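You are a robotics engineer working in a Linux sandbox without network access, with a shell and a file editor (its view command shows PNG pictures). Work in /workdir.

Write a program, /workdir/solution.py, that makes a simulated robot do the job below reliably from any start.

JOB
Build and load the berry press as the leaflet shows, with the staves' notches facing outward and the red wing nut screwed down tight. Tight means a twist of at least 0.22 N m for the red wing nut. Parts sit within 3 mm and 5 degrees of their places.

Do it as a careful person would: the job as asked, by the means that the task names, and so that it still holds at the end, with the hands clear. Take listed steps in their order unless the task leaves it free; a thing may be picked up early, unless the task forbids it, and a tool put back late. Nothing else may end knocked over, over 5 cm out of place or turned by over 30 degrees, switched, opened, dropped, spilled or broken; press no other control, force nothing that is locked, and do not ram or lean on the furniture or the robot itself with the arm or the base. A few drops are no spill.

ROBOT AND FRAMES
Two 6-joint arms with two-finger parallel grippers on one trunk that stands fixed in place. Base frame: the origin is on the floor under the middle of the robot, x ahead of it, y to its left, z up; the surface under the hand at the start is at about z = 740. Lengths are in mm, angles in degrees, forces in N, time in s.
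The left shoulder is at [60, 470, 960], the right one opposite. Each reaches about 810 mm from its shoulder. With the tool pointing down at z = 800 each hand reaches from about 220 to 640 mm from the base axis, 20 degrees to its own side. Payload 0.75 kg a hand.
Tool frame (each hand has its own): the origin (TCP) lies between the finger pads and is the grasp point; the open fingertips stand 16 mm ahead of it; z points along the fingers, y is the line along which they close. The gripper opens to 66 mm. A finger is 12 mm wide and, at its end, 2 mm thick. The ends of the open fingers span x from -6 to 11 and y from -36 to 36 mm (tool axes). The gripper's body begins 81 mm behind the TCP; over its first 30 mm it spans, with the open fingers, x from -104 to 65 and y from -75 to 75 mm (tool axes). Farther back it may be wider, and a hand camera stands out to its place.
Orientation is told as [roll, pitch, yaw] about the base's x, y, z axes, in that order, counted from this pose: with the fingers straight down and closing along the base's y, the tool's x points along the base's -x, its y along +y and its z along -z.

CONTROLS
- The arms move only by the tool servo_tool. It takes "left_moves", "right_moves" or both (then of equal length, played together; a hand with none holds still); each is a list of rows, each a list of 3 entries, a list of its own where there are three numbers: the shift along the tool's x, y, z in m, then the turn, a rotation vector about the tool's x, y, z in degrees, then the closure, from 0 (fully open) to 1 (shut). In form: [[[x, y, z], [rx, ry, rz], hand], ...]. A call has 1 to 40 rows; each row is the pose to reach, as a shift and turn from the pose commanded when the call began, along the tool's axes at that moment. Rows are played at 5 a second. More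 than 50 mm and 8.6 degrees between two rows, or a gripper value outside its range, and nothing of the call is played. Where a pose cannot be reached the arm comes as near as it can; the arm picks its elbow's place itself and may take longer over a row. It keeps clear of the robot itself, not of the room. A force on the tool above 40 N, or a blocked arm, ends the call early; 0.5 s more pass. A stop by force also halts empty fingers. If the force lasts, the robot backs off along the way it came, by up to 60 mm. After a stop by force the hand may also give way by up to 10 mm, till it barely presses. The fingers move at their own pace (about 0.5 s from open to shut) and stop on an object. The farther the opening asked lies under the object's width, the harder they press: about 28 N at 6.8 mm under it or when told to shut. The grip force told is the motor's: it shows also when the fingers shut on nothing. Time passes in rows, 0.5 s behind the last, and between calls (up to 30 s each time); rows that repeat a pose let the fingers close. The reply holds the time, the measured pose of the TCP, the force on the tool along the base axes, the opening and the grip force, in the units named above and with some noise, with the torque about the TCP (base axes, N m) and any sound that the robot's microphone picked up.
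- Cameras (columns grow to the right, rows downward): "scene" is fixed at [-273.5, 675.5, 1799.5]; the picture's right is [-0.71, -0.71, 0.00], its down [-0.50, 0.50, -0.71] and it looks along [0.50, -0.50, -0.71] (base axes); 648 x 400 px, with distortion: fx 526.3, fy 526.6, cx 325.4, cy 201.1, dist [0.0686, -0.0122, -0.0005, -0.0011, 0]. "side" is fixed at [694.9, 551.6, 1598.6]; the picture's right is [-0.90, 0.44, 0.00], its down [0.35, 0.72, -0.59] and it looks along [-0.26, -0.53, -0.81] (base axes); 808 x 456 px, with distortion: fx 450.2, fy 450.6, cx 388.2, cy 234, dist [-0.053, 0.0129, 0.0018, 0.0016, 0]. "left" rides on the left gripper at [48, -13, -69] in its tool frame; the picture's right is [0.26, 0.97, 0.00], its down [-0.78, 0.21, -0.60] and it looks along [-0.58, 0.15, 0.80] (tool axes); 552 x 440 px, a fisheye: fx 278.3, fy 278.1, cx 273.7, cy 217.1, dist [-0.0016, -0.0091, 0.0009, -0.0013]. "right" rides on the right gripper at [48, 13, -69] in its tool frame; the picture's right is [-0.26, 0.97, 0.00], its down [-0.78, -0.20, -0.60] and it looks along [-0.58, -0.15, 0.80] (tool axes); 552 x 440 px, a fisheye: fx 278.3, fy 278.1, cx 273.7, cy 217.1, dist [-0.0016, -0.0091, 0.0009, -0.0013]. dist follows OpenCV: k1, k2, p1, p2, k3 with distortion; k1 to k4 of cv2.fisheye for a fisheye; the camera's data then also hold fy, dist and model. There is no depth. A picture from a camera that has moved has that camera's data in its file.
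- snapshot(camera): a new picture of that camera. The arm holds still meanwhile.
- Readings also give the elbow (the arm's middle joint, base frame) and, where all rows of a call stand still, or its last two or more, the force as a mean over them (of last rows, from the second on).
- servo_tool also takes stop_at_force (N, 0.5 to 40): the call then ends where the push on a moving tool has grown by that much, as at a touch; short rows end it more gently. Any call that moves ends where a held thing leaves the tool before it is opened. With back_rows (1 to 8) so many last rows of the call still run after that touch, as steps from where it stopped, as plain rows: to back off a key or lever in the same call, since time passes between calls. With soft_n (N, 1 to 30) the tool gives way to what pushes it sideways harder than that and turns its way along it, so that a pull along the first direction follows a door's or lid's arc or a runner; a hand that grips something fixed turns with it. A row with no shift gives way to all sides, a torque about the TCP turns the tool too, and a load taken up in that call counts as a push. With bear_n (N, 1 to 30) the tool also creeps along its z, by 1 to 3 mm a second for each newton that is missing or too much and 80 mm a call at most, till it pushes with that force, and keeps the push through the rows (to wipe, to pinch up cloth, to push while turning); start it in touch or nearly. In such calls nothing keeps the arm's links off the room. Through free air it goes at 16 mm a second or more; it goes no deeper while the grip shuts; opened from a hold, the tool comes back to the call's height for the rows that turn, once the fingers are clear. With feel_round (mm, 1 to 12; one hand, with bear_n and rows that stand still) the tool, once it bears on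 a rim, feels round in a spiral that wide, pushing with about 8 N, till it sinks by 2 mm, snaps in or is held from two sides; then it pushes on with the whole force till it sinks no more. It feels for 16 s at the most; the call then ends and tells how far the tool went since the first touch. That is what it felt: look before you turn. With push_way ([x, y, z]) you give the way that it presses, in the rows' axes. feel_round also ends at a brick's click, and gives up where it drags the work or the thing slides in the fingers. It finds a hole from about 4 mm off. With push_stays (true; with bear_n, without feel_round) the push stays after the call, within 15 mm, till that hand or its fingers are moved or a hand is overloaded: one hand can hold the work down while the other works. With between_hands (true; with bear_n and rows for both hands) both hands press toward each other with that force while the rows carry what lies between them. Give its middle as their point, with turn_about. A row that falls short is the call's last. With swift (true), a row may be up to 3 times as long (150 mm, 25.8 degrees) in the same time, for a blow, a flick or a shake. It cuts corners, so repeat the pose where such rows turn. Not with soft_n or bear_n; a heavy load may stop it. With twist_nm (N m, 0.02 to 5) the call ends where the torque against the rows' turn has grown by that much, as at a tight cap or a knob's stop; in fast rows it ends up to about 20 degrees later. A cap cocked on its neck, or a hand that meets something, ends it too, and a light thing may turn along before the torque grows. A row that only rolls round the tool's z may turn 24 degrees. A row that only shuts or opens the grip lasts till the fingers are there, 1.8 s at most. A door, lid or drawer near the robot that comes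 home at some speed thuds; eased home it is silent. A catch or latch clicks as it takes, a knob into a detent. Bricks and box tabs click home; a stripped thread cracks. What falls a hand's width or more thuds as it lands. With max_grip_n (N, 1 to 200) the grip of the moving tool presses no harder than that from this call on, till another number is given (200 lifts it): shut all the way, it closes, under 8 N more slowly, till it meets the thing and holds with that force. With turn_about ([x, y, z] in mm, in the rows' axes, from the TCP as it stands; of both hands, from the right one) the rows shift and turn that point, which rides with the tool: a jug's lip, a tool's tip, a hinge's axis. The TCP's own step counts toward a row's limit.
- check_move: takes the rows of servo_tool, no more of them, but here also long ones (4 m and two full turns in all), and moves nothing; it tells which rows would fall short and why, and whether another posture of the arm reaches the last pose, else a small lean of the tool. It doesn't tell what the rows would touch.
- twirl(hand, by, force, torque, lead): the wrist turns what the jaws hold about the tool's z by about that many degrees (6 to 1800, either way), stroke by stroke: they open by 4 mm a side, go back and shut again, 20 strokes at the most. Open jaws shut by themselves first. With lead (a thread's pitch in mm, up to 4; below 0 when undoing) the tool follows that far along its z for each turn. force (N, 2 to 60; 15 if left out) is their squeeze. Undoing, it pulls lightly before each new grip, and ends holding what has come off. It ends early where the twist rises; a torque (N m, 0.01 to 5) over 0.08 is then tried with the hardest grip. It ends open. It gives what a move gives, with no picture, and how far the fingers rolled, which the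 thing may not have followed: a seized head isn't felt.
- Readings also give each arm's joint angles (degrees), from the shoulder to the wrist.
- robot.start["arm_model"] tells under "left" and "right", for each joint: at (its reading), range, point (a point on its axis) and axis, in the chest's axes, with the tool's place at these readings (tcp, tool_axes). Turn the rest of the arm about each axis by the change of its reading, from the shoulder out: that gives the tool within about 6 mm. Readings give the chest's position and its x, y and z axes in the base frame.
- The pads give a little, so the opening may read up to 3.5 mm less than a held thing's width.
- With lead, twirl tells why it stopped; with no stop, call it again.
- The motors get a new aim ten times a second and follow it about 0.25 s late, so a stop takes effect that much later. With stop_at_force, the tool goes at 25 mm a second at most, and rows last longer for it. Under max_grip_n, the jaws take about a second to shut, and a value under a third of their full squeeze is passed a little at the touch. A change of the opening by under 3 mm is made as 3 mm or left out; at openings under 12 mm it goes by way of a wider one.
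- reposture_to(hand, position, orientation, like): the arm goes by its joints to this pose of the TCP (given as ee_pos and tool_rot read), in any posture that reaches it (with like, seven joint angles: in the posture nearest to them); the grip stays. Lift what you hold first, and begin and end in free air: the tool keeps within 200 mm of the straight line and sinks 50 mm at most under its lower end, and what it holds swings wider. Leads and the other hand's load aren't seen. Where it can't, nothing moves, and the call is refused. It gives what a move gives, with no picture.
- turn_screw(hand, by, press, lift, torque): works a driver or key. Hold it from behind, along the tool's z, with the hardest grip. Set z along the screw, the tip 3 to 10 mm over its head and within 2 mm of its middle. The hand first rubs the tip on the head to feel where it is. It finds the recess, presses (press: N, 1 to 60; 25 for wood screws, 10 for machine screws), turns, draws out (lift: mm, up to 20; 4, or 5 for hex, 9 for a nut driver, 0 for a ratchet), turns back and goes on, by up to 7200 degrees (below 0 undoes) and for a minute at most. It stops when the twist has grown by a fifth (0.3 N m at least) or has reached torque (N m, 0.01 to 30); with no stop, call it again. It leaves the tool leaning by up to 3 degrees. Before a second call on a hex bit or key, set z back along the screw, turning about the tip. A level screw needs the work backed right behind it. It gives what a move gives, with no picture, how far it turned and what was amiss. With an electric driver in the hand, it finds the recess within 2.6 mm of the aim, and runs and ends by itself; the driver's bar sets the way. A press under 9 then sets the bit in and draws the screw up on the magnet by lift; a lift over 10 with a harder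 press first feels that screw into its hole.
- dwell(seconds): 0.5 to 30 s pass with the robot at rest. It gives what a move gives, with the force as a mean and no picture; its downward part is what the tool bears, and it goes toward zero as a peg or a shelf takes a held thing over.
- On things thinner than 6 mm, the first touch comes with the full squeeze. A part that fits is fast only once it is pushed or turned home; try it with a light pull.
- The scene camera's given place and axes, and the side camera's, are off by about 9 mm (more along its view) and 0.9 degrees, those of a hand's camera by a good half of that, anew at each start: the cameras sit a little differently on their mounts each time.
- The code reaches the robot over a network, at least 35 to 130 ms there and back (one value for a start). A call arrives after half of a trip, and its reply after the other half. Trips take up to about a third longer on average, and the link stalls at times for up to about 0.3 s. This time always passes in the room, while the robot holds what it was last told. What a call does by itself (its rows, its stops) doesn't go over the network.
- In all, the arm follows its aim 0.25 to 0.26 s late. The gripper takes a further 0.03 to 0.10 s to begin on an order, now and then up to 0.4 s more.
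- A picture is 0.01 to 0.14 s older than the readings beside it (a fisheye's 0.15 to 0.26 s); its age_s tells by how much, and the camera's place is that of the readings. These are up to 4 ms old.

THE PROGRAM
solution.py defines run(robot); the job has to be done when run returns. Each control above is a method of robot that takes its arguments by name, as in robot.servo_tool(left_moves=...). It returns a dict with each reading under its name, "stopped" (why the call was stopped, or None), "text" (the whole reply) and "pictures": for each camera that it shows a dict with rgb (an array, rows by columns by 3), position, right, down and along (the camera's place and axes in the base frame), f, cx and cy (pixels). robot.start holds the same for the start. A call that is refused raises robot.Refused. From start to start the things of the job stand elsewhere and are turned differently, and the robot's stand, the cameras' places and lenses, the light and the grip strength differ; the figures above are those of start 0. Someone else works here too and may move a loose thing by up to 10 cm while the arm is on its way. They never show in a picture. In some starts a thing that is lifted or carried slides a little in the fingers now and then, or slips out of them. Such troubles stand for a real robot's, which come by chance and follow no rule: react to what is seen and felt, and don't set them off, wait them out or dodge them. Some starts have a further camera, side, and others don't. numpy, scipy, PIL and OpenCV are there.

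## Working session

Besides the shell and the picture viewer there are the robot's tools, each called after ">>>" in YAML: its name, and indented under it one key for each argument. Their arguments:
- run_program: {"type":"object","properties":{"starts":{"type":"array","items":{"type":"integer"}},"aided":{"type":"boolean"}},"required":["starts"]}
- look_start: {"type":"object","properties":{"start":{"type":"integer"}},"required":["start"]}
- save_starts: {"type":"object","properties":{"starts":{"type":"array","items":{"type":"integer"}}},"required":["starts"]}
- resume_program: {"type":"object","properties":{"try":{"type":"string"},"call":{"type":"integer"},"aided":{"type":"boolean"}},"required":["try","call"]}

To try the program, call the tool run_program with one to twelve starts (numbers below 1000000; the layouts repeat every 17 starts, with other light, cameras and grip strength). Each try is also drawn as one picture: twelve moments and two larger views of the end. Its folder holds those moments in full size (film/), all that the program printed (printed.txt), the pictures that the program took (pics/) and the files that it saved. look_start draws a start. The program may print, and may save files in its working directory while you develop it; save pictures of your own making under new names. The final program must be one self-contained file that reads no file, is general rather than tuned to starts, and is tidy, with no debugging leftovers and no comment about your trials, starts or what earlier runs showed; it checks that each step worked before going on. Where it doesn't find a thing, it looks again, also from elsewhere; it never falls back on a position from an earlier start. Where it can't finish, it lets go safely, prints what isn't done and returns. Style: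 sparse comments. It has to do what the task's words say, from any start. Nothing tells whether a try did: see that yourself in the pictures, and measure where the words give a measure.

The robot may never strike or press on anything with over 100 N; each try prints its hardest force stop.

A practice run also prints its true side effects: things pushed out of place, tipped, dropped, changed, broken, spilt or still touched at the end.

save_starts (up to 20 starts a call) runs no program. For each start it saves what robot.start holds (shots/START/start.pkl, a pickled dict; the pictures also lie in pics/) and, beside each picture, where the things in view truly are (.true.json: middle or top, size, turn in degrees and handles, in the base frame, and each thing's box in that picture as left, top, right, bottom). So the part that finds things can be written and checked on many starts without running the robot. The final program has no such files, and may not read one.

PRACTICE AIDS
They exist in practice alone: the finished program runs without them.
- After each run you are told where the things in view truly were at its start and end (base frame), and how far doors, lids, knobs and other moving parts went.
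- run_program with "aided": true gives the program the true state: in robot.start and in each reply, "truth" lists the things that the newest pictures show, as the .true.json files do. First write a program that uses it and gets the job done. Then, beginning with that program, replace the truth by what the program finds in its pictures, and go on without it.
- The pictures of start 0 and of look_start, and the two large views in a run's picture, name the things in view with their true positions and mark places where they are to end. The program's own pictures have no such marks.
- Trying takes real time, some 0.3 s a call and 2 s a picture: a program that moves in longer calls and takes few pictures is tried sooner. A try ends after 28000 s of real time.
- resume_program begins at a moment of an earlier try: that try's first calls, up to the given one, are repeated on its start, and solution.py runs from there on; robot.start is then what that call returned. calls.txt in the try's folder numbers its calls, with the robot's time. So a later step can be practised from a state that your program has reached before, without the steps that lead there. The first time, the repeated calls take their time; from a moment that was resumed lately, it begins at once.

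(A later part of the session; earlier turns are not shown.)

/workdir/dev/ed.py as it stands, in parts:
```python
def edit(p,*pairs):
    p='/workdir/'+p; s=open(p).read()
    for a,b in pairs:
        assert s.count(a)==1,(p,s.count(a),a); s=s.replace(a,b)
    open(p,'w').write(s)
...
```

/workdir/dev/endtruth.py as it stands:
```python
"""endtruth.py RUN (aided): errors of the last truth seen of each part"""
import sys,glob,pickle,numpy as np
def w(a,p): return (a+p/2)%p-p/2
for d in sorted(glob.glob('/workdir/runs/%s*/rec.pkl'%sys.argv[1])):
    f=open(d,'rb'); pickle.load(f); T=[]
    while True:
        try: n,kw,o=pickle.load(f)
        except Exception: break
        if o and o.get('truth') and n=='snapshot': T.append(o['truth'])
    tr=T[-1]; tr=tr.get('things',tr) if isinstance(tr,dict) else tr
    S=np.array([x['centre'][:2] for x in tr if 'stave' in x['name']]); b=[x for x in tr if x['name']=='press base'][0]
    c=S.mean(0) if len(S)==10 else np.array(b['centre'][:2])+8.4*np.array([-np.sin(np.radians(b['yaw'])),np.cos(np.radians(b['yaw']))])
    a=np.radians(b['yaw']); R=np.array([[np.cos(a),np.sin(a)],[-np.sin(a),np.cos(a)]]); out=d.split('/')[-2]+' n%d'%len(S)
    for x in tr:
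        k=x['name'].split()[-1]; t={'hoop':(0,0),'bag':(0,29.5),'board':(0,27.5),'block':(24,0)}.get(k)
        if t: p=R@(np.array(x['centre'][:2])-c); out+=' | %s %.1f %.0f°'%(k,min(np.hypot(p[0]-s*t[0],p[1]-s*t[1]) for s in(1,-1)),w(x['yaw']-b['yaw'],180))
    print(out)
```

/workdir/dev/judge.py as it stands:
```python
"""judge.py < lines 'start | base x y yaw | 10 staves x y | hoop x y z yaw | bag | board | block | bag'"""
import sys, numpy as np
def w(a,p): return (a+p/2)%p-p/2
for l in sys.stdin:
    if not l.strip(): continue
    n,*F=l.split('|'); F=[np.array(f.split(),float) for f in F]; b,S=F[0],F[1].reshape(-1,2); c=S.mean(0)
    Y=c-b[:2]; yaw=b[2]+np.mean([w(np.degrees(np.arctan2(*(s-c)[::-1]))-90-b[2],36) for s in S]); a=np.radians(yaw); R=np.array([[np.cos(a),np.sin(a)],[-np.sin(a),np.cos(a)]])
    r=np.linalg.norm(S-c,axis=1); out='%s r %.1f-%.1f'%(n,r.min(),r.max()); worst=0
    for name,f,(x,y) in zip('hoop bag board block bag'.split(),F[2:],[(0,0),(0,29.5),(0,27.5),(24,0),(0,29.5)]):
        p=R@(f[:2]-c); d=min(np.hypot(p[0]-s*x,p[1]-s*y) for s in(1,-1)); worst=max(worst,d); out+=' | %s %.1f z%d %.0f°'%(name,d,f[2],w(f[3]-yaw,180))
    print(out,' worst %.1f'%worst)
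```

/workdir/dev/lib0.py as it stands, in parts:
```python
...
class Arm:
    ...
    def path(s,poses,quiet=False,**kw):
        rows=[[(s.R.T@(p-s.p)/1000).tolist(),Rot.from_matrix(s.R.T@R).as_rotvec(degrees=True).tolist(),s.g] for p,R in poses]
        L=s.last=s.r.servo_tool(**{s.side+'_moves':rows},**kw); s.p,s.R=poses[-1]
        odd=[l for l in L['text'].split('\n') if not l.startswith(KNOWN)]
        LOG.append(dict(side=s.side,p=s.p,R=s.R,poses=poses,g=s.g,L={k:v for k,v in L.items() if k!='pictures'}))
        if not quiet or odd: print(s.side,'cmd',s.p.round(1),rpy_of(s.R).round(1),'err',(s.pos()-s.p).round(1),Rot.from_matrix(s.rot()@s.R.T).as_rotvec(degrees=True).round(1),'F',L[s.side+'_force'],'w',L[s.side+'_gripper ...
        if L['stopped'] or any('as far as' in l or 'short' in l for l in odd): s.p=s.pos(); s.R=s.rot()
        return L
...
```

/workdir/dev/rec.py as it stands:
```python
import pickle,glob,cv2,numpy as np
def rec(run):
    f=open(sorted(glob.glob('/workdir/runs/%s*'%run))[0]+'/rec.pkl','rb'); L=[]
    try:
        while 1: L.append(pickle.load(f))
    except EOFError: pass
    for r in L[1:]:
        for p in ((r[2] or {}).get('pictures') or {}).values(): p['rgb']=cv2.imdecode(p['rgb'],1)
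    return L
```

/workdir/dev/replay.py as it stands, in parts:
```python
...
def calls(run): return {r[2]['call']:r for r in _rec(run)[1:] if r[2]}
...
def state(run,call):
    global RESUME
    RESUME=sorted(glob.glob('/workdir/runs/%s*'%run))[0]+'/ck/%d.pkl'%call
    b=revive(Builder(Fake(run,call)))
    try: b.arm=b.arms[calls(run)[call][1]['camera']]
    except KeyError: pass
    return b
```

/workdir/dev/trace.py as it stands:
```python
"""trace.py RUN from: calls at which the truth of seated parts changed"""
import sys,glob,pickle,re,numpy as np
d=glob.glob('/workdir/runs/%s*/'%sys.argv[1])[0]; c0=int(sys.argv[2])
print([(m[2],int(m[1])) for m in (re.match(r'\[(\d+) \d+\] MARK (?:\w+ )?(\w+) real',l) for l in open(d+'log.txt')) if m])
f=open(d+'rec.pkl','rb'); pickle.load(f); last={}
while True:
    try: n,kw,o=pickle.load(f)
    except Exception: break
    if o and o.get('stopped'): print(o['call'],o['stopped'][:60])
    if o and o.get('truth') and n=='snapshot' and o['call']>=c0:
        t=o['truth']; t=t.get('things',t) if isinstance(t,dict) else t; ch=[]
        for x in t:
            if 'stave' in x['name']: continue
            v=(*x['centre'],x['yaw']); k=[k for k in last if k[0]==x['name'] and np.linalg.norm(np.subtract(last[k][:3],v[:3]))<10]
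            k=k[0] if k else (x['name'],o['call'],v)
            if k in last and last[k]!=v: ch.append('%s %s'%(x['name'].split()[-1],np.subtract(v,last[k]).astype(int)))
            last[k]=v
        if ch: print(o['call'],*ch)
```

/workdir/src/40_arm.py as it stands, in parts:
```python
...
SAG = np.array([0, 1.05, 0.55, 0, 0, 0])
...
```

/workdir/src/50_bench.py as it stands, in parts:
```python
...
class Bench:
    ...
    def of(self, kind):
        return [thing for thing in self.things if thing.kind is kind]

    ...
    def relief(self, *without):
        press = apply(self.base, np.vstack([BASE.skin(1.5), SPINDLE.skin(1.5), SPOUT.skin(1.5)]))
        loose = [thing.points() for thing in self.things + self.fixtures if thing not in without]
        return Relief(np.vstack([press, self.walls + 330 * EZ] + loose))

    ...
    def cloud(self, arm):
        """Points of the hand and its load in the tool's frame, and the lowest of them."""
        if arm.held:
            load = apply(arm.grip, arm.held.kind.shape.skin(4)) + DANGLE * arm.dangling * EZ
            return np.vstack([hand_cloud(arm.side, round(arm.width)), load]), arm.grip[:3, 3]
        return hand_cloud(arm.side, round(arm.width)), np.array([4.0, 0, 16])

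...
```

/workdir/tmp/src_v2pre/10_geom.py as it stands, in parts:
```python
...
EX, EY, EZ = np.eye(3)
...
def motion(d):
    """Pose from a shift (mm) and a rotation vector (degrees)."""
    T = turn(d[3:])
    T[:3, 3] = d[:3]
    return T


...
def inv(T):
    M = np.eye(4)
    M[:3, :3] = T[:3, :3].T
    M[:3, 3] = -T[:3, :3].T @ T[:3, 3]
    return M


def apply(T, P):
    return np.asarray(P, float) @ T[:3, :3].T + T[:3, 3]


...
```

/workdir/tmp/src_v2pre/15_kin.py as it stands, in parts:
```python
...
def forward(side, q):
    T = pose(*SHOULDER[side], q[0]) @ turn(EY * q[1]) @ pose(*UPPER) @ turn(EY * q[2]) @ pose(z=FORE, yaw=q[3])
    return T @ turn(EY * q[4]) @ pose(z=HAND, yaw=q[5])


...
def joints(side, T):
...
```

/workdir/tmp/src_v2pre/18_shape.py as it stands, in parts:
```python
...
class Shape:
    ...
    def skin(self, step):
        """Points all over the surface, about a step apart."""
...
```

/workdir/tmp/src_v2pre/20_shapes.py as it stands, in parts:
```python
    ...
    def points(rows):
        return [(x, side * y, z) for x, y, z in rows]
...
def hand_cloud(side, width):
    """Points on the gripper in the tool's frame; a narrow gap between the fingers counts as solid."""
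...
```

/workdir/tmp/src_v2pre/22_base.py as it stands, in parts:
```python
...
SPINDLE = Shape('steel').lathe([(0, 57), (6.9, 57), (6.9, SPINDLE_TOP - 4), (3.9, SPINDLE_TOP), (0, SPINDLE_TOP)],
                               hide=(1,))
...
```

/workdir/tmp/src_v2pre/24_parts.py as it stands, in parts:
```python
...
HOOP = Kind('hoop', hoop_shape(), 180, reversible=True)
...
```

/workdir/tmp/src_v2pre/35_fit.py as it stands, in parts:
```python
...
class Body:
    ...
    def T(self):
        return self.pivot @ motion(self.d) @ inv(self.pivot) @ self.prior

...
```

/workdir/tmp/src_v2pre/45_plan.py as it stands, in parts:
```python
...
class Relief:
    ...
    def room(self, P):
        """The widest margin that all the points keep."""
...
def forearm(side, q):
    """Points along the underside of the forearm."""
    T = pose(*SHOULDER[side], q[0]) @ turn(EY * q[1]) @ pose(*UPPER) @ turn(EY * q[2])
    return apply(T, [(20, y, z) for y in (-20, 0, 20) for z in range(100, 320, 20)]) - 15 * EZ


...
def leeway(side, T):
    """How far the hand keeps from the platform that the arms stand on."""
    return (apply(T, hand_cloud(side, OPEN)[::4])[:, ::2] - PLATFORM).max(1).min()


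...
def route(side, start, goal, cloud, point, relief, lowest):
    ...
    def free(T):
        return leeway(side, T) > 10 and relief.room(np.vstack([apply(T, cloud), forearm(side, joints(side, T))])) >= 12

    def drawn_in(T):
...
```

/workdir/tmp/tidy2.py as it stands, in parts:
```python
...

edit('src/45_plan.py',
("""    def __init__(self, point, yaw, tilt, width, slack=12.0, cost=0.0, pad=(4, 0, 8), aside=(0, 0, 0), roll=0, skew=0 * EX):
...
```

```bash
cd /workdir; awk -F'[][ ]' '$2>=640 && $2<=700' runs/043_start243/log.txt | grep -v "view\|sunk\|settled" | sed 's/  */ /g' | cut -c1-150; python3 - <<'E'
import sys; sys.path.insert(0,'dev')
from replay import *
C=calls('043_start243')
for c in range(648,668):
    r=C[c]; o=r[2]
    if r[0]=='servo_tool':
        s='left' if 'left_moves' in r[1] else 'right'; print(c,s,len(r[1][s+'_moves']),o[s+'_ee_pos'],o[s+'_tool_rot'],o[s+'_force'],o[s+'_gripper_width'])
    elif r[0]=='snapshot':
        t=o['truth']; t=t.get('things',t) if isinstance(t,dict) else t; print(c,[(x['centre'],x['yaw']) for x in t if 'hoop' in x['name']])
E
```

```text
[642 1042] PLACED block score 0.69 [ 0.3 -0.3 0.8 0.5 -0.4]
[642 1042] seated block score 0.68 [ 0.6 -0.2 0. 0. -0.3] TRUE [-0.5 -0.3 0.3] yaw -0.7 tilt 0 base [-4.5 -4.1]
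[642 1042] mate block score 0.69 [ 0.8 0.3 0. 0. -0.3] 
[644 1049] arrived [ 0.5 -1.1 1. 0. -0.2 0.1]
[646 1053] arrived [ 0.8 -0.1 1.8 -0.3 -0.1 -0.1]
[648 1057] arrived [ 2.8 -3. 6.9 -0.9 -0.9 0. ]
[650 1061] arrived [ 0.1 -0.6 1.5 0.1 -0.4 -0.4]
[652 1065] arrived [ 0.9 -0.1 1.6 -0.3 -0.1 -0.5]
[653 1065] gauged block 1 5 [0.4 0.1 0.3] TRUE [-0.5 -0.3 0.3] yaw -0.7 tilt 0 base [-4.5 -4.1]
[653 1065] gauged block 0 5 [ 1.5 0.1 -0.5] 
[653 1065] MARK block real 1526
[653 1065] plan plate 0 cost 8.8 12 [6]
[653 1065] move right 6 lean 35 [ 625.9 -108. 740. ] [245. 80. 740.] False
[654 1072] arrived [ 0.2 1. 5.6 0.4 -0.8 0.1]
[656 1077] arrived [-4.4 2.7 -1.4 -0.1 0.3 -0.1]
[657 1077] sight plate score 0.58 merit 0.57 [ 3.6 -3.4 -0. -0. -0. 0.1] [-1.8 1.3 0.9 0.6 0.2 0. ]
[661 1083] gripped 31.00 31.60 33.20 [ 1.1 -1. -0.1 -0.3 -0.1 0.2]
[663 1091] arrived [-3. -0.3 -3.8 -0.6 0.2 0.7]
[664 1091] grip 0.46 0.47 [-0.2 -0. -0.9 0.2 -0.1 0. ]
[670 1099] plan plate 0 cost 1.9 12 [19]
[670 1099] move left 0 lean 0 [245. 80. 740.] [381.9 165.6 901.7] True
[671 1104] arrived [-1.5 0.9 4.2 -0.1 -1. 0.2]
[673 1110] arrived [-0.1 0.2 0.4 -0.1 -0. 0.3]
[674 1110] sight plate score 0.64 merit 0.49 [-5.3 -1.7 0. -0. 0. -0. ] [-1.4 2.1 -2.9 0.3 0.2 0. ]
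[679 1118] gripped 31.60 31.60 33.30 [-0. 0.8 -0.1 0.1 -0.2 -0.4]
[681 1125] arrived [ 0.3 1.2 -7.2 0.5 0.8 -0.1]
[682 1125] grip 0.61 0.61 [ 0.4 -0.1 -0.1 -0.1 -0.1 -0. ]
[682 1125] aim 0.59 [-0.1 -2.7 0.4 -0.3 0. -0.4]
[684 1128] grip 0.61 0.60 [-0. -0. 0. -0.1 -0. -0. ]
[684 1128] aim 0.59 [ 0.1 0.1 0.1 -0.1 -0. -0. ]
[684 1128] gate [-0.1 0.4 -1.5 0.2 0.2 0.2]
[699 1147] PLACED plate score 0.71 [-0.8 -0.1 1.6 0.5 -0. ]
[699 1147] seated plate score 0.71 [-0.8 -0.1 1.6 0.5 -0. ] 
[699 1147] MARK plate real 1629
[699 1147] plan wing nut 0 cost 8.7 26 [24]
[699 1147] move right 0 lean 0 [ 572.4 -297.9 740. ] [249.9 60. 740. ] False
[700 1152] arrived [-0.4 -0.9 3.8 -0.1 -1. 0.2]
648 left 8 [336.2, 199.7, 970.6] [-1.5, -0.9, -44.8] [7.8, -6.4, 0.2] 65.7
649 [([377.0, 162.0, 875.0], 87.0)]
650 left 8 [316.6, 159.7, 965.2] [-0.6, 1.0, -0.2] [-4.6, 5.2, -1.9] 65.7
651 [([377.0, 162.0, 875.0], 87.0)]
652 left 8 [335.9, 118.4, 965.4] [0.3, 1.6, 44.6] [-6.9, 8.8, -2.8] 65.7
653 [([377.0, 162.0, 875.0], 87.0)]
654 left 12 [316.1, 509.9, 1067.4] [-1.3, -0.5, 8.2] [7.8, 0.9, 2.3] 65.7
656 right 17 [588.8, -127.0, 797.2] [0.1, -32.2, 20.4] [-1.8, -1.0, 3.6] 65.7
657 [([377.0, 162.0, 875.0], 87.0)]
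658 right 5 [610.6, -130.8, 784.5] [-0.2, -32.8, 20.7] [-12.7, -8.9, 2.8] 47.7
659 right 2 [608.0, -130.7, 783.0] [0.2, -32.0, 20.4] [-3.5, -2.9, -0.7] 47.7
660 right 7 [625.0, -125.1, 761.0] [-0.8, -32.6, 21.2] [-14.4, -8.7, 4.7] 47.7
661 right 3 [624.8, -125.0, 760.9] [-0.9, -32.5, 21.4] [-12.0, -8.9, 3.9] 31.0
662 right 5 [620.2, -128.1, 766.3] [-1.1, -31.2, 21.5] [13.2, 9.8, -11.2] 31.0
663 right 28 [239.3, 68.8, 781.0] [2.5, -34.5, 104.4] [-5.5, -9.1, 2.9] 31.0
664 [([376.0, 164.0, 875.0], 85.0)]
665 right 3 [243.2, 67.3, 775.3] [1.8, -34.8, 103.8] [1.7, 0.2, 0.9] 31.0
666 right 3 [244.1, 68.4, 768.7] [1.8, -35.0, 103.5] [-4.4, -9.1, 4.9] 31.0
667 right 1 [244.3, 68.4, 768.7] [1.9, -35.0, 103.3] [0.8, -0.8, -1.3] 31.0
```

```bash
cd /workdir; python3 - <<'E'
import sys; sys.path.insert(0,'dev')
from replay import *
run='043_start243'; C=calls(run); b=state(run,664); arm=b.arms['right']
rows=C[663][1]['right_moves']
def M(r): return motion(np.r_[np.array(r[0])*1000,r[1]])
end=forward('right',arm.command); T0=end@inv(M(rows[-1]))
hoop,=b.of(HOOP); others=np.vstack([t.points() for t in b.things if t.seat]+[apply(b.base,SPINDLE.skin(1.5))])
tree=cKDTree(others); cloud,_=b.cloud(arm); nh=len(hand_cloud('right',31))
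print('hand cloud z range',hand_cloud('right',31)[:,2].min(), 'bias',arm.bias,'offset',arm.offset)
for r in rows:
    q=joints('right',T0@M(r))+SAG+arm.bias; T=forward('right',q); P=apply(T,cloud); d,i=tree.query(P); k=d.argmin()
    F=forearm('right',q); df=tree.query(F)[0].min()
    print(T[:3,3],'clear %.0f'%d.min(),'load' if k>=nh else cloud[k],others[i[k]],'fore %.0f'%df)
E
```

```text
hand cloud z range -235.0 bias [ 0.7  1.3 -2.3 -2.1 -1.1  1.8] offset [ 0.7  1.3 -2.3 -2.1 -1.1  1.8]
[ 627.6 -118.4  786.6] clear 204 [  26.    76.  -105.6] [387.6  75.2 867. ] fore 251
[ 630.2 -116.6  814.4] clear 204 [  26.    76.  -105.6] [387.6  75.2 883. ] fore 255
[ 610.  -100.1  812.4] clear 183 [  26.    76.  -105.6] [387.6  75.2 883. ] fore 241
[588.7 -82.2 811.8] clear 161 [  26.    76.  -105.6] [387.6  75.2 883. ] fore 226
[567.2 -64.6 812.4] clear 141 [ 18.6  76.  -99.1] [387.6  75.2 883. ] fore 213
[544.9 -47.8 812.9] clear 119 [ -3.7  76.  -78.6] [387.6  75.2 881.8] fore 200
[522.  -31.8 813.2] clear 95 [-26.  76. -76.] [387.6  75.2 883. ] fore 188
[505.  -19.5 822.1] clear 78 [-26.  76. -76.] [387.6  75.2 883. ] fore 182
[500.8 -14.1 849.3] clear 82 [-14.1  76.  -76. ] [387.6  75.2 883. ] fore 192
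[495.5  -9.8 876.5] clear 95 [ -7.4  76.  -76. ] [387.6  75.2 883. ] fore 205
[489.2  -6.6 903.5] clear 93 load [387.6  75.2 883. ] fore 222
[480.9  -3.8 928.7] clear 88 load [387.6  75.2 883. ] fore 239
[455.6   7.7 924.2] clear 62 load [387.6  75.2 883. ] fore 231
[430.5  20.3 923.9] clear 37 load [387.6  75.2 883. ] fore 226
[404.8  31.9 923.6] clear 18 load [387.6  75.2 883. ] fore 222
[378.7  42.5 923.2] clear 12 load [387.6  75.8 883. ] fore 219
[352.1  52.  922.7] clear 12 load [370.2  82.  883. ] fore 217
[325.2  60.5 922.1] clear 16 load [367.2  76.  883. ] fore 217
[297.9  67.9 921.3] clear 24 load [334.3 111.2 883. ] fore 219
[270.3  74.2 920.4] clear 37 load [325.8 119.6 883. ] fore 220
[244.2  78.9 917.6] clear 54 load [320.4 126.8 883. ] fore 220
[243.4  77.7 889.3] clear 54 load [319.5 128.1 869.9] fore 201
[243.1  77.2 861. ] clear 57 load [322.6 129.1 840.9] fore 184
[242.8  76.8 832.8] clear 44 [-26. -76. -76.] [341.5 105.8 883. ] fore 170
[242.6  76.4 804.5] clear 36 [-26. -76. -76.] [341.5 105.8 881.5] fore 160
[244.5  80.3 777.7] clear 33 [-26. -76. -76.] [343.1 106.  853.9] fore 152
[244.5  80.3 777.7] clear 33 [-26. -76. -76.] [343.1 106.  853.9] fore 152
[244.5  80.3 777.7] clear 33 [-26. -76. -76.] [343.1 106.  853.9] fore 152
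```

```bash
cd /workdir; python3 - <<'E'
import sys; sys.path.insert(0,'dev')
from ed import *
edit('src/45_plan.py',
('''        return leeway(side, T) > 10 and relief.room(np.vstack([apply(T, cloud), forearm(side, joints(side, T))])) >= 12
''','''        sagging = np.vstack([apply(T, cloud), forearm(side, joints(side, T))]) - 10 * EZ
        return leeway(side, T) > 10 and relief.room(sagging) >= 12
'''))
E
python3 build.py
```

```text
2707 lines
```

>>> run_program:
  starts: [246,247,248,249,250,251,252,253]
  aided: true

```text
start 246: the program ran to its end; ended at 1779 s after 1075 calls; force stops 0; side effects: none; picture: runs/044_start246/film.png
truly, at the start (base frame, mm): press base middle [456.0, 134.0, 848.0], turned -88.0 degrees; oak stave middle [557.0, 459.0, 795.0], turned -95.0 degrees; oak stave middle [554.0, 415.0, 795.0], turned -95.0 degrees; oak stave middle [550.0, 371.0, 795.0], turned -95.0 degrees; oak stave middle [547.0, 327.0, 795.0], turned -95.0 degrees; oak stave middle [543.0, 284.0, 795.0], turned -95.0 degrees; oak stave middle [617.0, 454.0, 795.0], turned -95.0 degrees; oak stave middle [614.0, 410.0, 795.0], turned -95.0 degrees; oak stave middle [610.0, 366.0, 795.0], turned -95.0 degrees; oak stave middle [607.0, 323.0, 795.0], turned -95.0 degrees; oak stave middle [603.0, 279.0, 795.0], turned -95.0 degrees; green hoop middle [415.0, 388.0, 748.0], turned -87.0 degrees; pulp bag middle [421.0, -117.0, 775.0], turned -87.0 degrees; half board middle [359.0, -314.0, 760.0], turned -92.0 degrees; press block middle [594.0, -76.0, 758.0], turned 89.0 degrees; pulp bag middle [351.0, -121.0, 775.0], turned 93.0 degrees
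truly, at the end (base frame, mm): press base middle [431.0, 154.0, 848.0], turned -87.0 degrees; oak stave middle [503.0, 157.0, 837.0], turned 93.0 degrees; oak stave middle [423.0, 93.0, 837.0], turned -15.0 degrees; oak stave middle [462.0, 96.0, 837.0], turned 21.0 degrees; oak stave middle [387.0, 188.0, 837.0], turned -123.0 degrees; oak stave middle [492.0, 120.0, 837.0], turned 57.0 degrees; oak stave middle [488.0, 194.0, 837.0], turned 129.0 degrees; oak stave middle [390.0, 114.0, 837.0], turned -51.0 degrees; oak stave middle [456.0, 215.0, 837.0], turned 165.0 degrees; oak stave middle [377.0, 151.0, 837.0], turned -87.0 degrees; oak stave middle [417.0, 213.0, 837.0], turned -159.0 degrees; green hoop middle [439.0, 153.0, 875.0], turned -87.0 degrees; pulp bag middle [468.0, 157.0, 821.0], turned -87.0 degrees; half board middle [467.0, 155.0, 872.0], turned -87.0 degrees; press block middle [442.0, 129.0, 884.0], turned 91.0 degrees; pulp bag middle [410.0, 152.0, 821.0], turned 93.0 degrees
The press is built and screwed down.

start 247: the program ran to its end; ended at 1638 s after 978 calls; force stops 0; side effects: none; picture: runs/044_start247/film.png
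truly, at the start (base frame, mm): press base middle [463.0, 122.0, 848.0], turned 97.0 degrees; oak stave middle [568.0, 492.0, 795.0], turned -116.0 degrees; oak stave middle [549.0, 453.0, 795.0], turned -116.0 degrees; oak stave middle [529.0, 413.0, 795.0], turned -116.0 degrees; oak stave middle [510.0, 374.0, 795.0], turned -116.0 degrees; oak stave middle [490.0, 334.0, 795.0], turned -116.0 degrees; oak stave middle [622.0, 466.0, 795.0], turned -116.0 degrees; oak stave middle [603.0, 426.0, 795.0], turned -116.0 degrees; oak stave middle [583.0, 387.0, 795.0], turned -116.0 degrees; oak stave middle [564.0, 347.0, 795.0], turned -116.0 degrees; oak stave middle [544.0, 308.0, 795.0], turned -116.0 degrees; green hoop middle [353.0, 364.0, 748.0], turned -83.0 degrees; pulp bag middle [374.0, -89.0, 775.0], turned -86.0 degrees; half board middle [286.0, -304.0, 760.0], turned -91.0 degrees; press block middle [461.0, -55.0, 758.0], turned -143.0 degrees; pulp bag middle [304.0, -94.0, 775.0], turned 94.0 degrees
truly, at the end (base frame, mm): press base middle [433.0, 147.0, 848.0], turned 96.0 degrees; oak stave middle [451.0, 89.0, 837.0], turned 24.0 degrees; oak stave middle [488.0, 152.0, 837.0], turned 96.0 degrees; oak stave middle [472.0, 188.0, 837.0], turned 132.0 degrees; oak stave middle [439.0, 207.0, 837.0], turned 168.0 degrees; oak stave middle [480.0, 114.0, 837.0], turned 60.0 degrees; oak stave middle [371.0, 178.0, 837.0], turned -120.0 degrees; oak stave middle [399.0, 203.0, 837.0], turned -157.0 degrees; oak stave middle [363.0, 139.0, 837.0], turned -84.0 degrees; oak stave middle [379.0, 104.0, 837.0], turned -48.0 degrees; oak stave middle [413.0, 84.0, 837.0], turned -12.0 degrees; green hoop middle [426.0, 146.0, 875.0], turned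 -84.0 degrees; pulp bag middle [455.0, 150.0, 821.0], turned -84.0 degrees; half board middle [398.0, 142.0, 872.0], turned 96.0 degrees; press block middle [429.0, 120.0, 884.0], turned -83.0 degrees; pulp bag middle [396.0, 143.0, 821.0], turned 96.0 degrees
The press is built and screwed down.

start 248: the program ran to its end; ended at 1593 s after 914 calls; force stops 0; side effects: none; picture: runs/044_start248/film.png
truly, at the start (base frame, mm): press base middle [415.0, -19.0, 848.0], turned -96.0 degrees; oak stave middle [541.0, 371.0, 795.0], turned -110.0 degrees; oak stave middle [526.0, 329.0, 795.0], turned -110.0 degrees; oak stave middle [511.0, 288.0, 795.0], turned -110.0 degrees; oak stave middle [497.0, 247.0, 795.0], turned -110.0 degrees; oak stave middle [482.0, 205.0, 795.0], turned -110.0 degrees; oak stave middle [598.0, 351.0, 795.0], turned -110.0 degrees; oak stave middle [583.0, 309.0, 795.0], turned -110.0 degrees; oak stave middle [568.0, 268.0, 795.0], turned -110.0 degrees; oak stave middle [553.0, 226.0, 795.0], turned -110.0 degrees; oak stave middle [538.0, 185.0, 795.0], turned -110.0 degrees; green hoop middle [361.0, 201.0, 748.0], turned -89.0 degrees; pulp bag middle [404.0, -219.0, 775.0], turned -92.0 degrees; half board middle [505.0, -501.0, 760.0], turned 159.0 degrees; press block middle [628.0, -226.0, 758.0], turned -2.0 degrees; pulp bag middle [334.0, -216.0, 775.0], turned 88.0 degrees
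truly, at the end (base frame, mm): press base middle [353.0, 78.0, 848.0], turned -95.0 degrees; oak stave middle [375.0, 16.0, 837.0], turned 13.0 degrees; oak stave middle [424.0, 71.0, 837.0], turned 85.0 degrees; oak stave middle [416.0, 109.0, 837.0], turned 120.0 degrees; oak stave middle [337.0, 19.0, 837.0], turned -23.0 degrees; oak stave middle [409.0, 36.0, 837.0], turned 49.0 degrees; oak stave middle [348.0, 139.0, 837.0], turned -167.0 degrees; oak stave middle [299.0, 83.0, 837.0], turned -95.0 degrees; oak stave middle [308.0, 46.0, 837.0], turned -59.0 degrees; oak stave middle [387.0, 135.0, 837.0], turned 157.0 degrees; oak stave middle [314.0, 119.0, 837.0], turned -131.0 degrees; green hoop middle [362.0, 77.0, 875.0], turned -95.0 degrees; pulp bag middle [333.0, 80.0, 821.0], turned 84.0 degrees; half board middle [335.0, 80.0, 872.0], turned 84.0 degrees; press block middle [359.0, 53.0, 884.0], turned 85.0 degrees; pulp bag middle [390.0, 73.0, 821.0], turned -95.0 degrees
The press is built and screwed down.

start 249: the program ran to its end; ended at 1573 s after 975 calls; force stops 1, the hardest at 40 N; side effects: none; picture: runs/044_start249/film.png
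truly, at the start (base frame, mm): press base middle [439.0, 118.0, 848.0], turned 96.0 degrees; oak stave middle [506.0, 475.0, 795.0], turned -77.0 degrees; oak stave middle [515.0, 432.0, 795.0], turned -77.0 degrees; oak stave middle [525.0, 389.0, 795.0], turned -77.0 degrees; oak stave middle [535.0, 346.0, 795.0], turned -77.0 degrees; oak stave middle [544.0, 303.0, 795.0], turned -77.0 degrees; oak stave middle [564.0, 488.0, 795.0], turned -77.0 degrees; oak stave middle [574.0, 445.0, 795.0], turned -77.0 degrees; oak stave middle [584.0, 402.0, 795.0], turned -77.0 degrees; oak stave middle [593.0, 359.0, 795.0], turned -77.0 degrees; oak stave middle [603.0, 316.0, 795.0], turned -77.0 degrees; green hoop middle [341.0, 383.0, 748.0], turned -88.0 degrees; pulp bag middle [430.0, -109.0, 775.0], turned -102.0 degrees; half board middle [320.0, -258.0, 760.0], turned -70.0 degrees; press block middle [649.0, 214.0, 758.0], turned -171.0 degrees; pulp bag middle [362.0, -95.0, 775.0], turned 78.0 degrees
truly, at the end (base frame, mm): press base middle [427.0, 129.0, 848.0], turned 95.0 degrees; oak stave middle [482.0, 133.0, 837.0], turned 95.0 degrees; oak stave middle [433.0, 189.0, 837.0], turned 167.0 degrees; oak stave middle [371.0, 86.0, 837.0], turned -49.0 degrees; oak stave middle [405.0, 67.0, 837.0], turned -13.0 degrees; oak stave middle [472.0, 96.0, 837.0], turned 59.0 degrees; oak stave middle [443.0, 70.0, 837.0], turned 23.0 degrees; oak stave middle [467.0, 169.0, 837.0], turned 131.0 degrees; oak stave middle [394.0, 186.0, 837.0], turned -157.0 degrees; oak stave middle [355.0, 123.0, 837.0], turned -85.0 degrees; oak stave middle [365.0, 161.0, 837.0], turned -121.0 degrees; green hoop middle [419.0, 127.0, 875.0], turned -85.0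 degrees; pulp bag middle [389.0, 125.0, 821.0], turned 95.0 degrees; half board middle [391.0, 124.0, 872.0], turned 95.0 degrees; press block middle [421.0, 104.0, 884.0], turned 96.0 degrees; pulp bag middle [448.0, 131.0, 821.0], turned -85.0 degrees
The press is built and screwed down.

start 250: the program ran to its end; ended at 1622 s after 973 calls; force stops 0; side effects: none; picture: runs/044_start250/film.png
truly, at the start (base frame, mm): press base middle [397.0, 32.0, 848.0], turned -86.0 degrees; oak stave middle [498.0, 373.0, 795.0], turned -81.0 degrees; oak stave middle [505.0, 330.0, 795.0], turned -81.0 degrees; oak stave middle [511.0, 286.0, 795.0], turned -81.0 degrees; oak stave middle [518.0, 242.0, 795.0], turned -81.0 degrees; oak stave middle [525.0, 199.0, 795.0], turned -81.0 degrees; oak stave middle [558.0, 382.0, 795.0], turned -81.0 degrees; oak stave middle [564.0, 338.0, 795.0], turned -81.0 degrees; oak stave middle [571.0, 295.0, 795.0], turned -81.0 degrees; oak stave middle [577.0, 251.0, 795.0], turned -81.0 degrees; oak stave middle [584.0, 208.0, 795.0], turned -81.0 degrees; green hoop middle [337.0, 300.0, 748.0], turned -106.0 degrees; pulp bag middle [355.0, -167.0, 775.0], turned -91.0 degrees; half board middle [242.0, -337.0, 760.0], turned -81.0 degrees; press block middle [229.0, -29.0, 758.0], turned 172.0 degrees; pulp bag middle [285.0, -166.0, 775.0], turned 89.0 degrees
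truly, at the end (base frame, mm): press base middle [343.0, 85.0, 848.0], turned -86.0 degrees; oak stave middle [414.0, 89.0, 837.0], turned 93.0 degrees; oak stave middle [289.0, 81.0, 837.0], turned -86.0 degrees; oak stave middle [302.0, 46.0, 837.0], turned -50.0 degrees; oak stave middle [336.0, 25.0, 837.0], turned -14.0 degrees; oak stave middle [404.0, 52.0, 837.0], turned 58.0 degrees; oak stave middle [374.0, 27.0, 837.0], turned 22.0 degrees; oak stave middle [399.0, 125.0, 837.0], turned 130.0 degrees; oak stave middle [367.0, 146.0, 837.0], turned 166.0 degrees; oak stave middle [298.0, 119.0, 837.0], turned -122.0 degrees; oak stave middle [327.0, 144.0, 837.0], turned -158.0 degrees; green hoop middle [351.0, 85.0, 875.0], turned -87.0 degrees; pulp bag middle [321.0, 85.0, 821.0], turned 94.0 degrees; half board middle [323.0, 84.0, 872.0], turned 94.0 degrees; press block middle [352.0, 63.0, 884.0], turned -87.0 degrees; pulp bag middle [382.0, 86.0, 821.0], turned -86.0 degrees
The press is built and screwed down.

start 251: the program ran to its end; ended at 1598 s after 924 calls; force stops 0; side effects: none; picture: runs/044_start251/film.png
truly, at the start (base frame, mm): press base middle [554.0, 104.0, 848.0], turned -7.0 degrees; oak stave middle [488.0, 451.0, 795.0], turned -81.0 degrees; oak stave middle [495.0, 408.0, 795.0], turned -81.0 degrees; oak stave middle [502.0, 364.0, 795.0], turned -81.0 degrees; oak stave middle [509.0, 321.0, 795.0], turned -81.0 degrees; oak stave middle [516.0, 277.0, 795.0], turned -81.0 degrees; oak stave middle [547.0, 461.0, 795.0], turned -81.0 degrees; oak stave middle [554.0, 417.0, 795.0], turned -81.0 degrees; oak stave middle [561.0, 374.0, 795.0], turned -81.0 degrees; oak stave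 middle [568.0, 330.0, 795.0], turned -81.0 degrees; oak stave middle [575.0, 287.0, 795.0], turned -81.0 degrees; green hoop middle [345.0, 379.0, 748.0], turned -100.0 degrees; pulp bag middle [419.0, -144.0, 775.0], turned -109.0 degrees; half board middle [413.0, -291.0, 760.0], turned -10.0 degrees; press block middle [362.0, 94.0, 758.0], turned -40.0 degrees; pulp bag middle [353.0, -121.0, 775.0], turned 71.0 degrees
truly, at the end (base frame, mm): press base middle [424.0, 158.0, 848.0], turned -4.0 degrees; oak stave middle [465.0, 214.0, 837.0], turned 140.0 degrees; oak stave middle [391.0, 220.0, 837.0], turned -148.0 degrees; oak stave middle [363.0, 150.0, 837.0], turned -76.0 degrees; oak stave middle [420.0, 103.0, 837.0], turned -4.0 degrees; oak stave middle [458.0, 112.0, 837.0], turned 32.0 degrees; oak stave middle [485.0, 181.0, 837.0], turned 104.0 degrees; oak stave middle [429.0, 228.0, 837.0], turned 176.0 degrees; oak stave middle [366.0, 190.0, 837.0], turned -112.0 degrees; oak stave middle [384.0, 117.0, 837.0], turned -40.0 degrees; oak stave middle [482.0, 142.0, 837.0], turned 68.0 degrees; green hoop middle [425.0, 166.0, 875.0], turned 176.0 degrees; pulp bag middle [426.0, 195.0, 821.0], turned -3.0 degrees; half board middle [426.0, 193.0, 872.0], turned -4.0 degrees; press block middle [449.0, 164.0, 884.0], turned -4.0 degrees; pulp bag middle [420.0, 136.0, 821.0], turned 176.0 degrees
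The press is built and screwed down.

start 252: the program ran to its end; ended at 1556 s after 949 calls; force stops 1, the hardest at 40 N; side effects: none; picture: runs/044_start252/film.png
truly, at the start (base frame, mm): press base middle [401.0, 84.0, 848.0], turned -88.0 degrees; oak stave middle [481.0, 442.0, 795.0], turned -82.0 degrees; oak stave middle [488.0, 399.0, 795.0], turned -82.0 degrees; oak stave middle [494.0, 355.0, 795.0], turned -82.0 degrees; oak stave middle [500.0, 311.0, 795.0], turned -82.0 degrees; oak stave middle [506.0, 268.0, 795.0], turned -82.0 degrees; oak stave middle [541.0, 450.0, 795.0], turned -82.0 degrees; oak stave middle [547.0, 407.0, 795.0], turned -82.0 degrees; oak stave middle [553.0, 363.0, 795.0], turned -82.0 degrees; oak stave middle [559.0, 320.0, 795.0], turned -82.0 degrees; oak stave middle [565.0, 276.0, 795.0], turned -82.0 degrees; green hoop middle [324.0, 322.0, 748.0], turned -78.0 degrees; pulp bag middle [363.0, -147.0, 775.0], turned -87.0 degrees; half board middle [402.0, -283.0, 760.0], turned -159.0 degrees; press block middle [569.0, -48.0, 758.0], turned -19.0 degrees; pulp bag middle [293.0, -151.0, 775.0], turned 93.0 degrees
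truly, at the end (base frame, mm): press base middle [378.0, 105.0, 848.0], turned -87.0 degrees; oak stave middle [449.0, 109.0, 837.0], turned 94.0 degrees; oak stave middle [403.0, 166.0, 837.0], turned 165.0 degrees; oak stave middle [333.0, 140.0, 837.0], turned -123.0 degrees; oak stave middle [337.0, 67.0, 837.0], turned -51.0 degrees; oak stave middle [439.0, 71.0, 837.0], turned 57.0 degrees; oak stave middle [408.0, 47.0, 837.0], turned 19.0 degrees; oak stave middle [435.0, 145.0, 837.0], turned 129.0 degrees; oak stave middle [364.0, 165.0, 837.0], turned -159.0 degrees; oak stave middle [324.0, 102.0, 837.0], turned -88.0 degrees; oak stave middle [370.0, 45.0, 837.0], turned -15.0 degrees; green hoop middle [385.0, 105.0, 875.0], turned -87.0 degrees; pulp bag middle [356.0, 105.0, 821.0], turned 93.0 degrees; half board middle [414.0, 107.0, 872.0], turned -87.0 degrees; press block middle [385.0, 129.0, 884.0], turned 91.0 degrees; pulp bag middle [416.0, 106.0, 821.0], turned -87.0 degrees
The press is built and screwed down.

start 253: the program ran to its end; ended at 1490 s after 878 calls; force stops 0; side effects: none; picture: runs/044_start253/film.png
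truly, at the start (base frame, mm): press base middle [403.0, 82.0, 848.0], turned -97.0 degrees; oak stave middle [558.0, 468.0, 795.0], turned -100.0 degrees; oak stave middle [551.0, 424.0, 795.0], turned -100.0 degrees; oak stave middle [543.0, 381.0, 795.0], turned -100.0 degrees; oak stave middle [536.0, 338.0, 795.0], turned -100.0 degrees; oak stave middle [529.0, 294.0, 795.0], turned -100.0 degrees; oak stave middle [617.0, 458.0, 795.0], turned -100.0 degrees; oak stave middle [610.0, 414.0, 795.0], turned -100.0 degrees; oak stave middle [603.0, 371.0, 795.0], turned -100.0 degrees; oak stave middle [595.0, 328.0, 795.0], turned -100.0 degrees; oak stave middle [588.0, 284.0, 795.0], turned -100.0 degrees; green hoop middle [348.0, 427.0, 748.0], turned -87.0 degrees; pulp bag middle [399.0, -123.0, 775.0], turned -93.0 degrees; half board middle [286.0, -281.0, 760.0], turned -82.0 degrees; press block middle [652.0, -106.0, 758.0], turned -173.0 degrees; pulp bag middle [329.0, -120.0, 775.0], turned 87.0 degrees
truly, at the end (base frame, mm): press base middle [380.0, 102.0, 848.0], turned -97.0 degrees; oak stave middle [401.0, 40.0, 837.0], turned 11.0 degrees; oak stave middle [451.0, 94.0, 837.0], turned 83.0 degrees; oak stave middle [443.0, 132.0, 837.0], turned 118.0 degrees; oak stave middle [362.0, 44.0, 837.0], turned -25.0 degrees; oak stave middle [435.0, 58.0, 837.0], turned 48.0 degrees; oak stave middle [376.0, 163.0, 837.0], turned -169.0 degrees; oak stave middle [326.0, 108.0, 837.0], turned -97.0 degrees; oak stave middle [333.0, 70.0, 837.0], turned -61.0 degrees; oak stave middle [414.0, 159.0, 837.0], turned 156.0 degrees; oak stave middle [342.0, 144.0, 837.0], turned -132.0 degrees; green hoop middle [388.0, 100.0, 875.0], turned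 -97.0 degrees; pulp bag middle [417.0, 96.0, 821.0], turned -97.0 degrees; half board middle [414.0, 97.0, 872.0], turned -98.0 degrees; press block middle [391.0, 125.0, 884.0], turned -98.0 degrees; pulp bag middle [359.0, 105.0, 821.0], turned 83.0 degrees
The press is built and screwed down.
```

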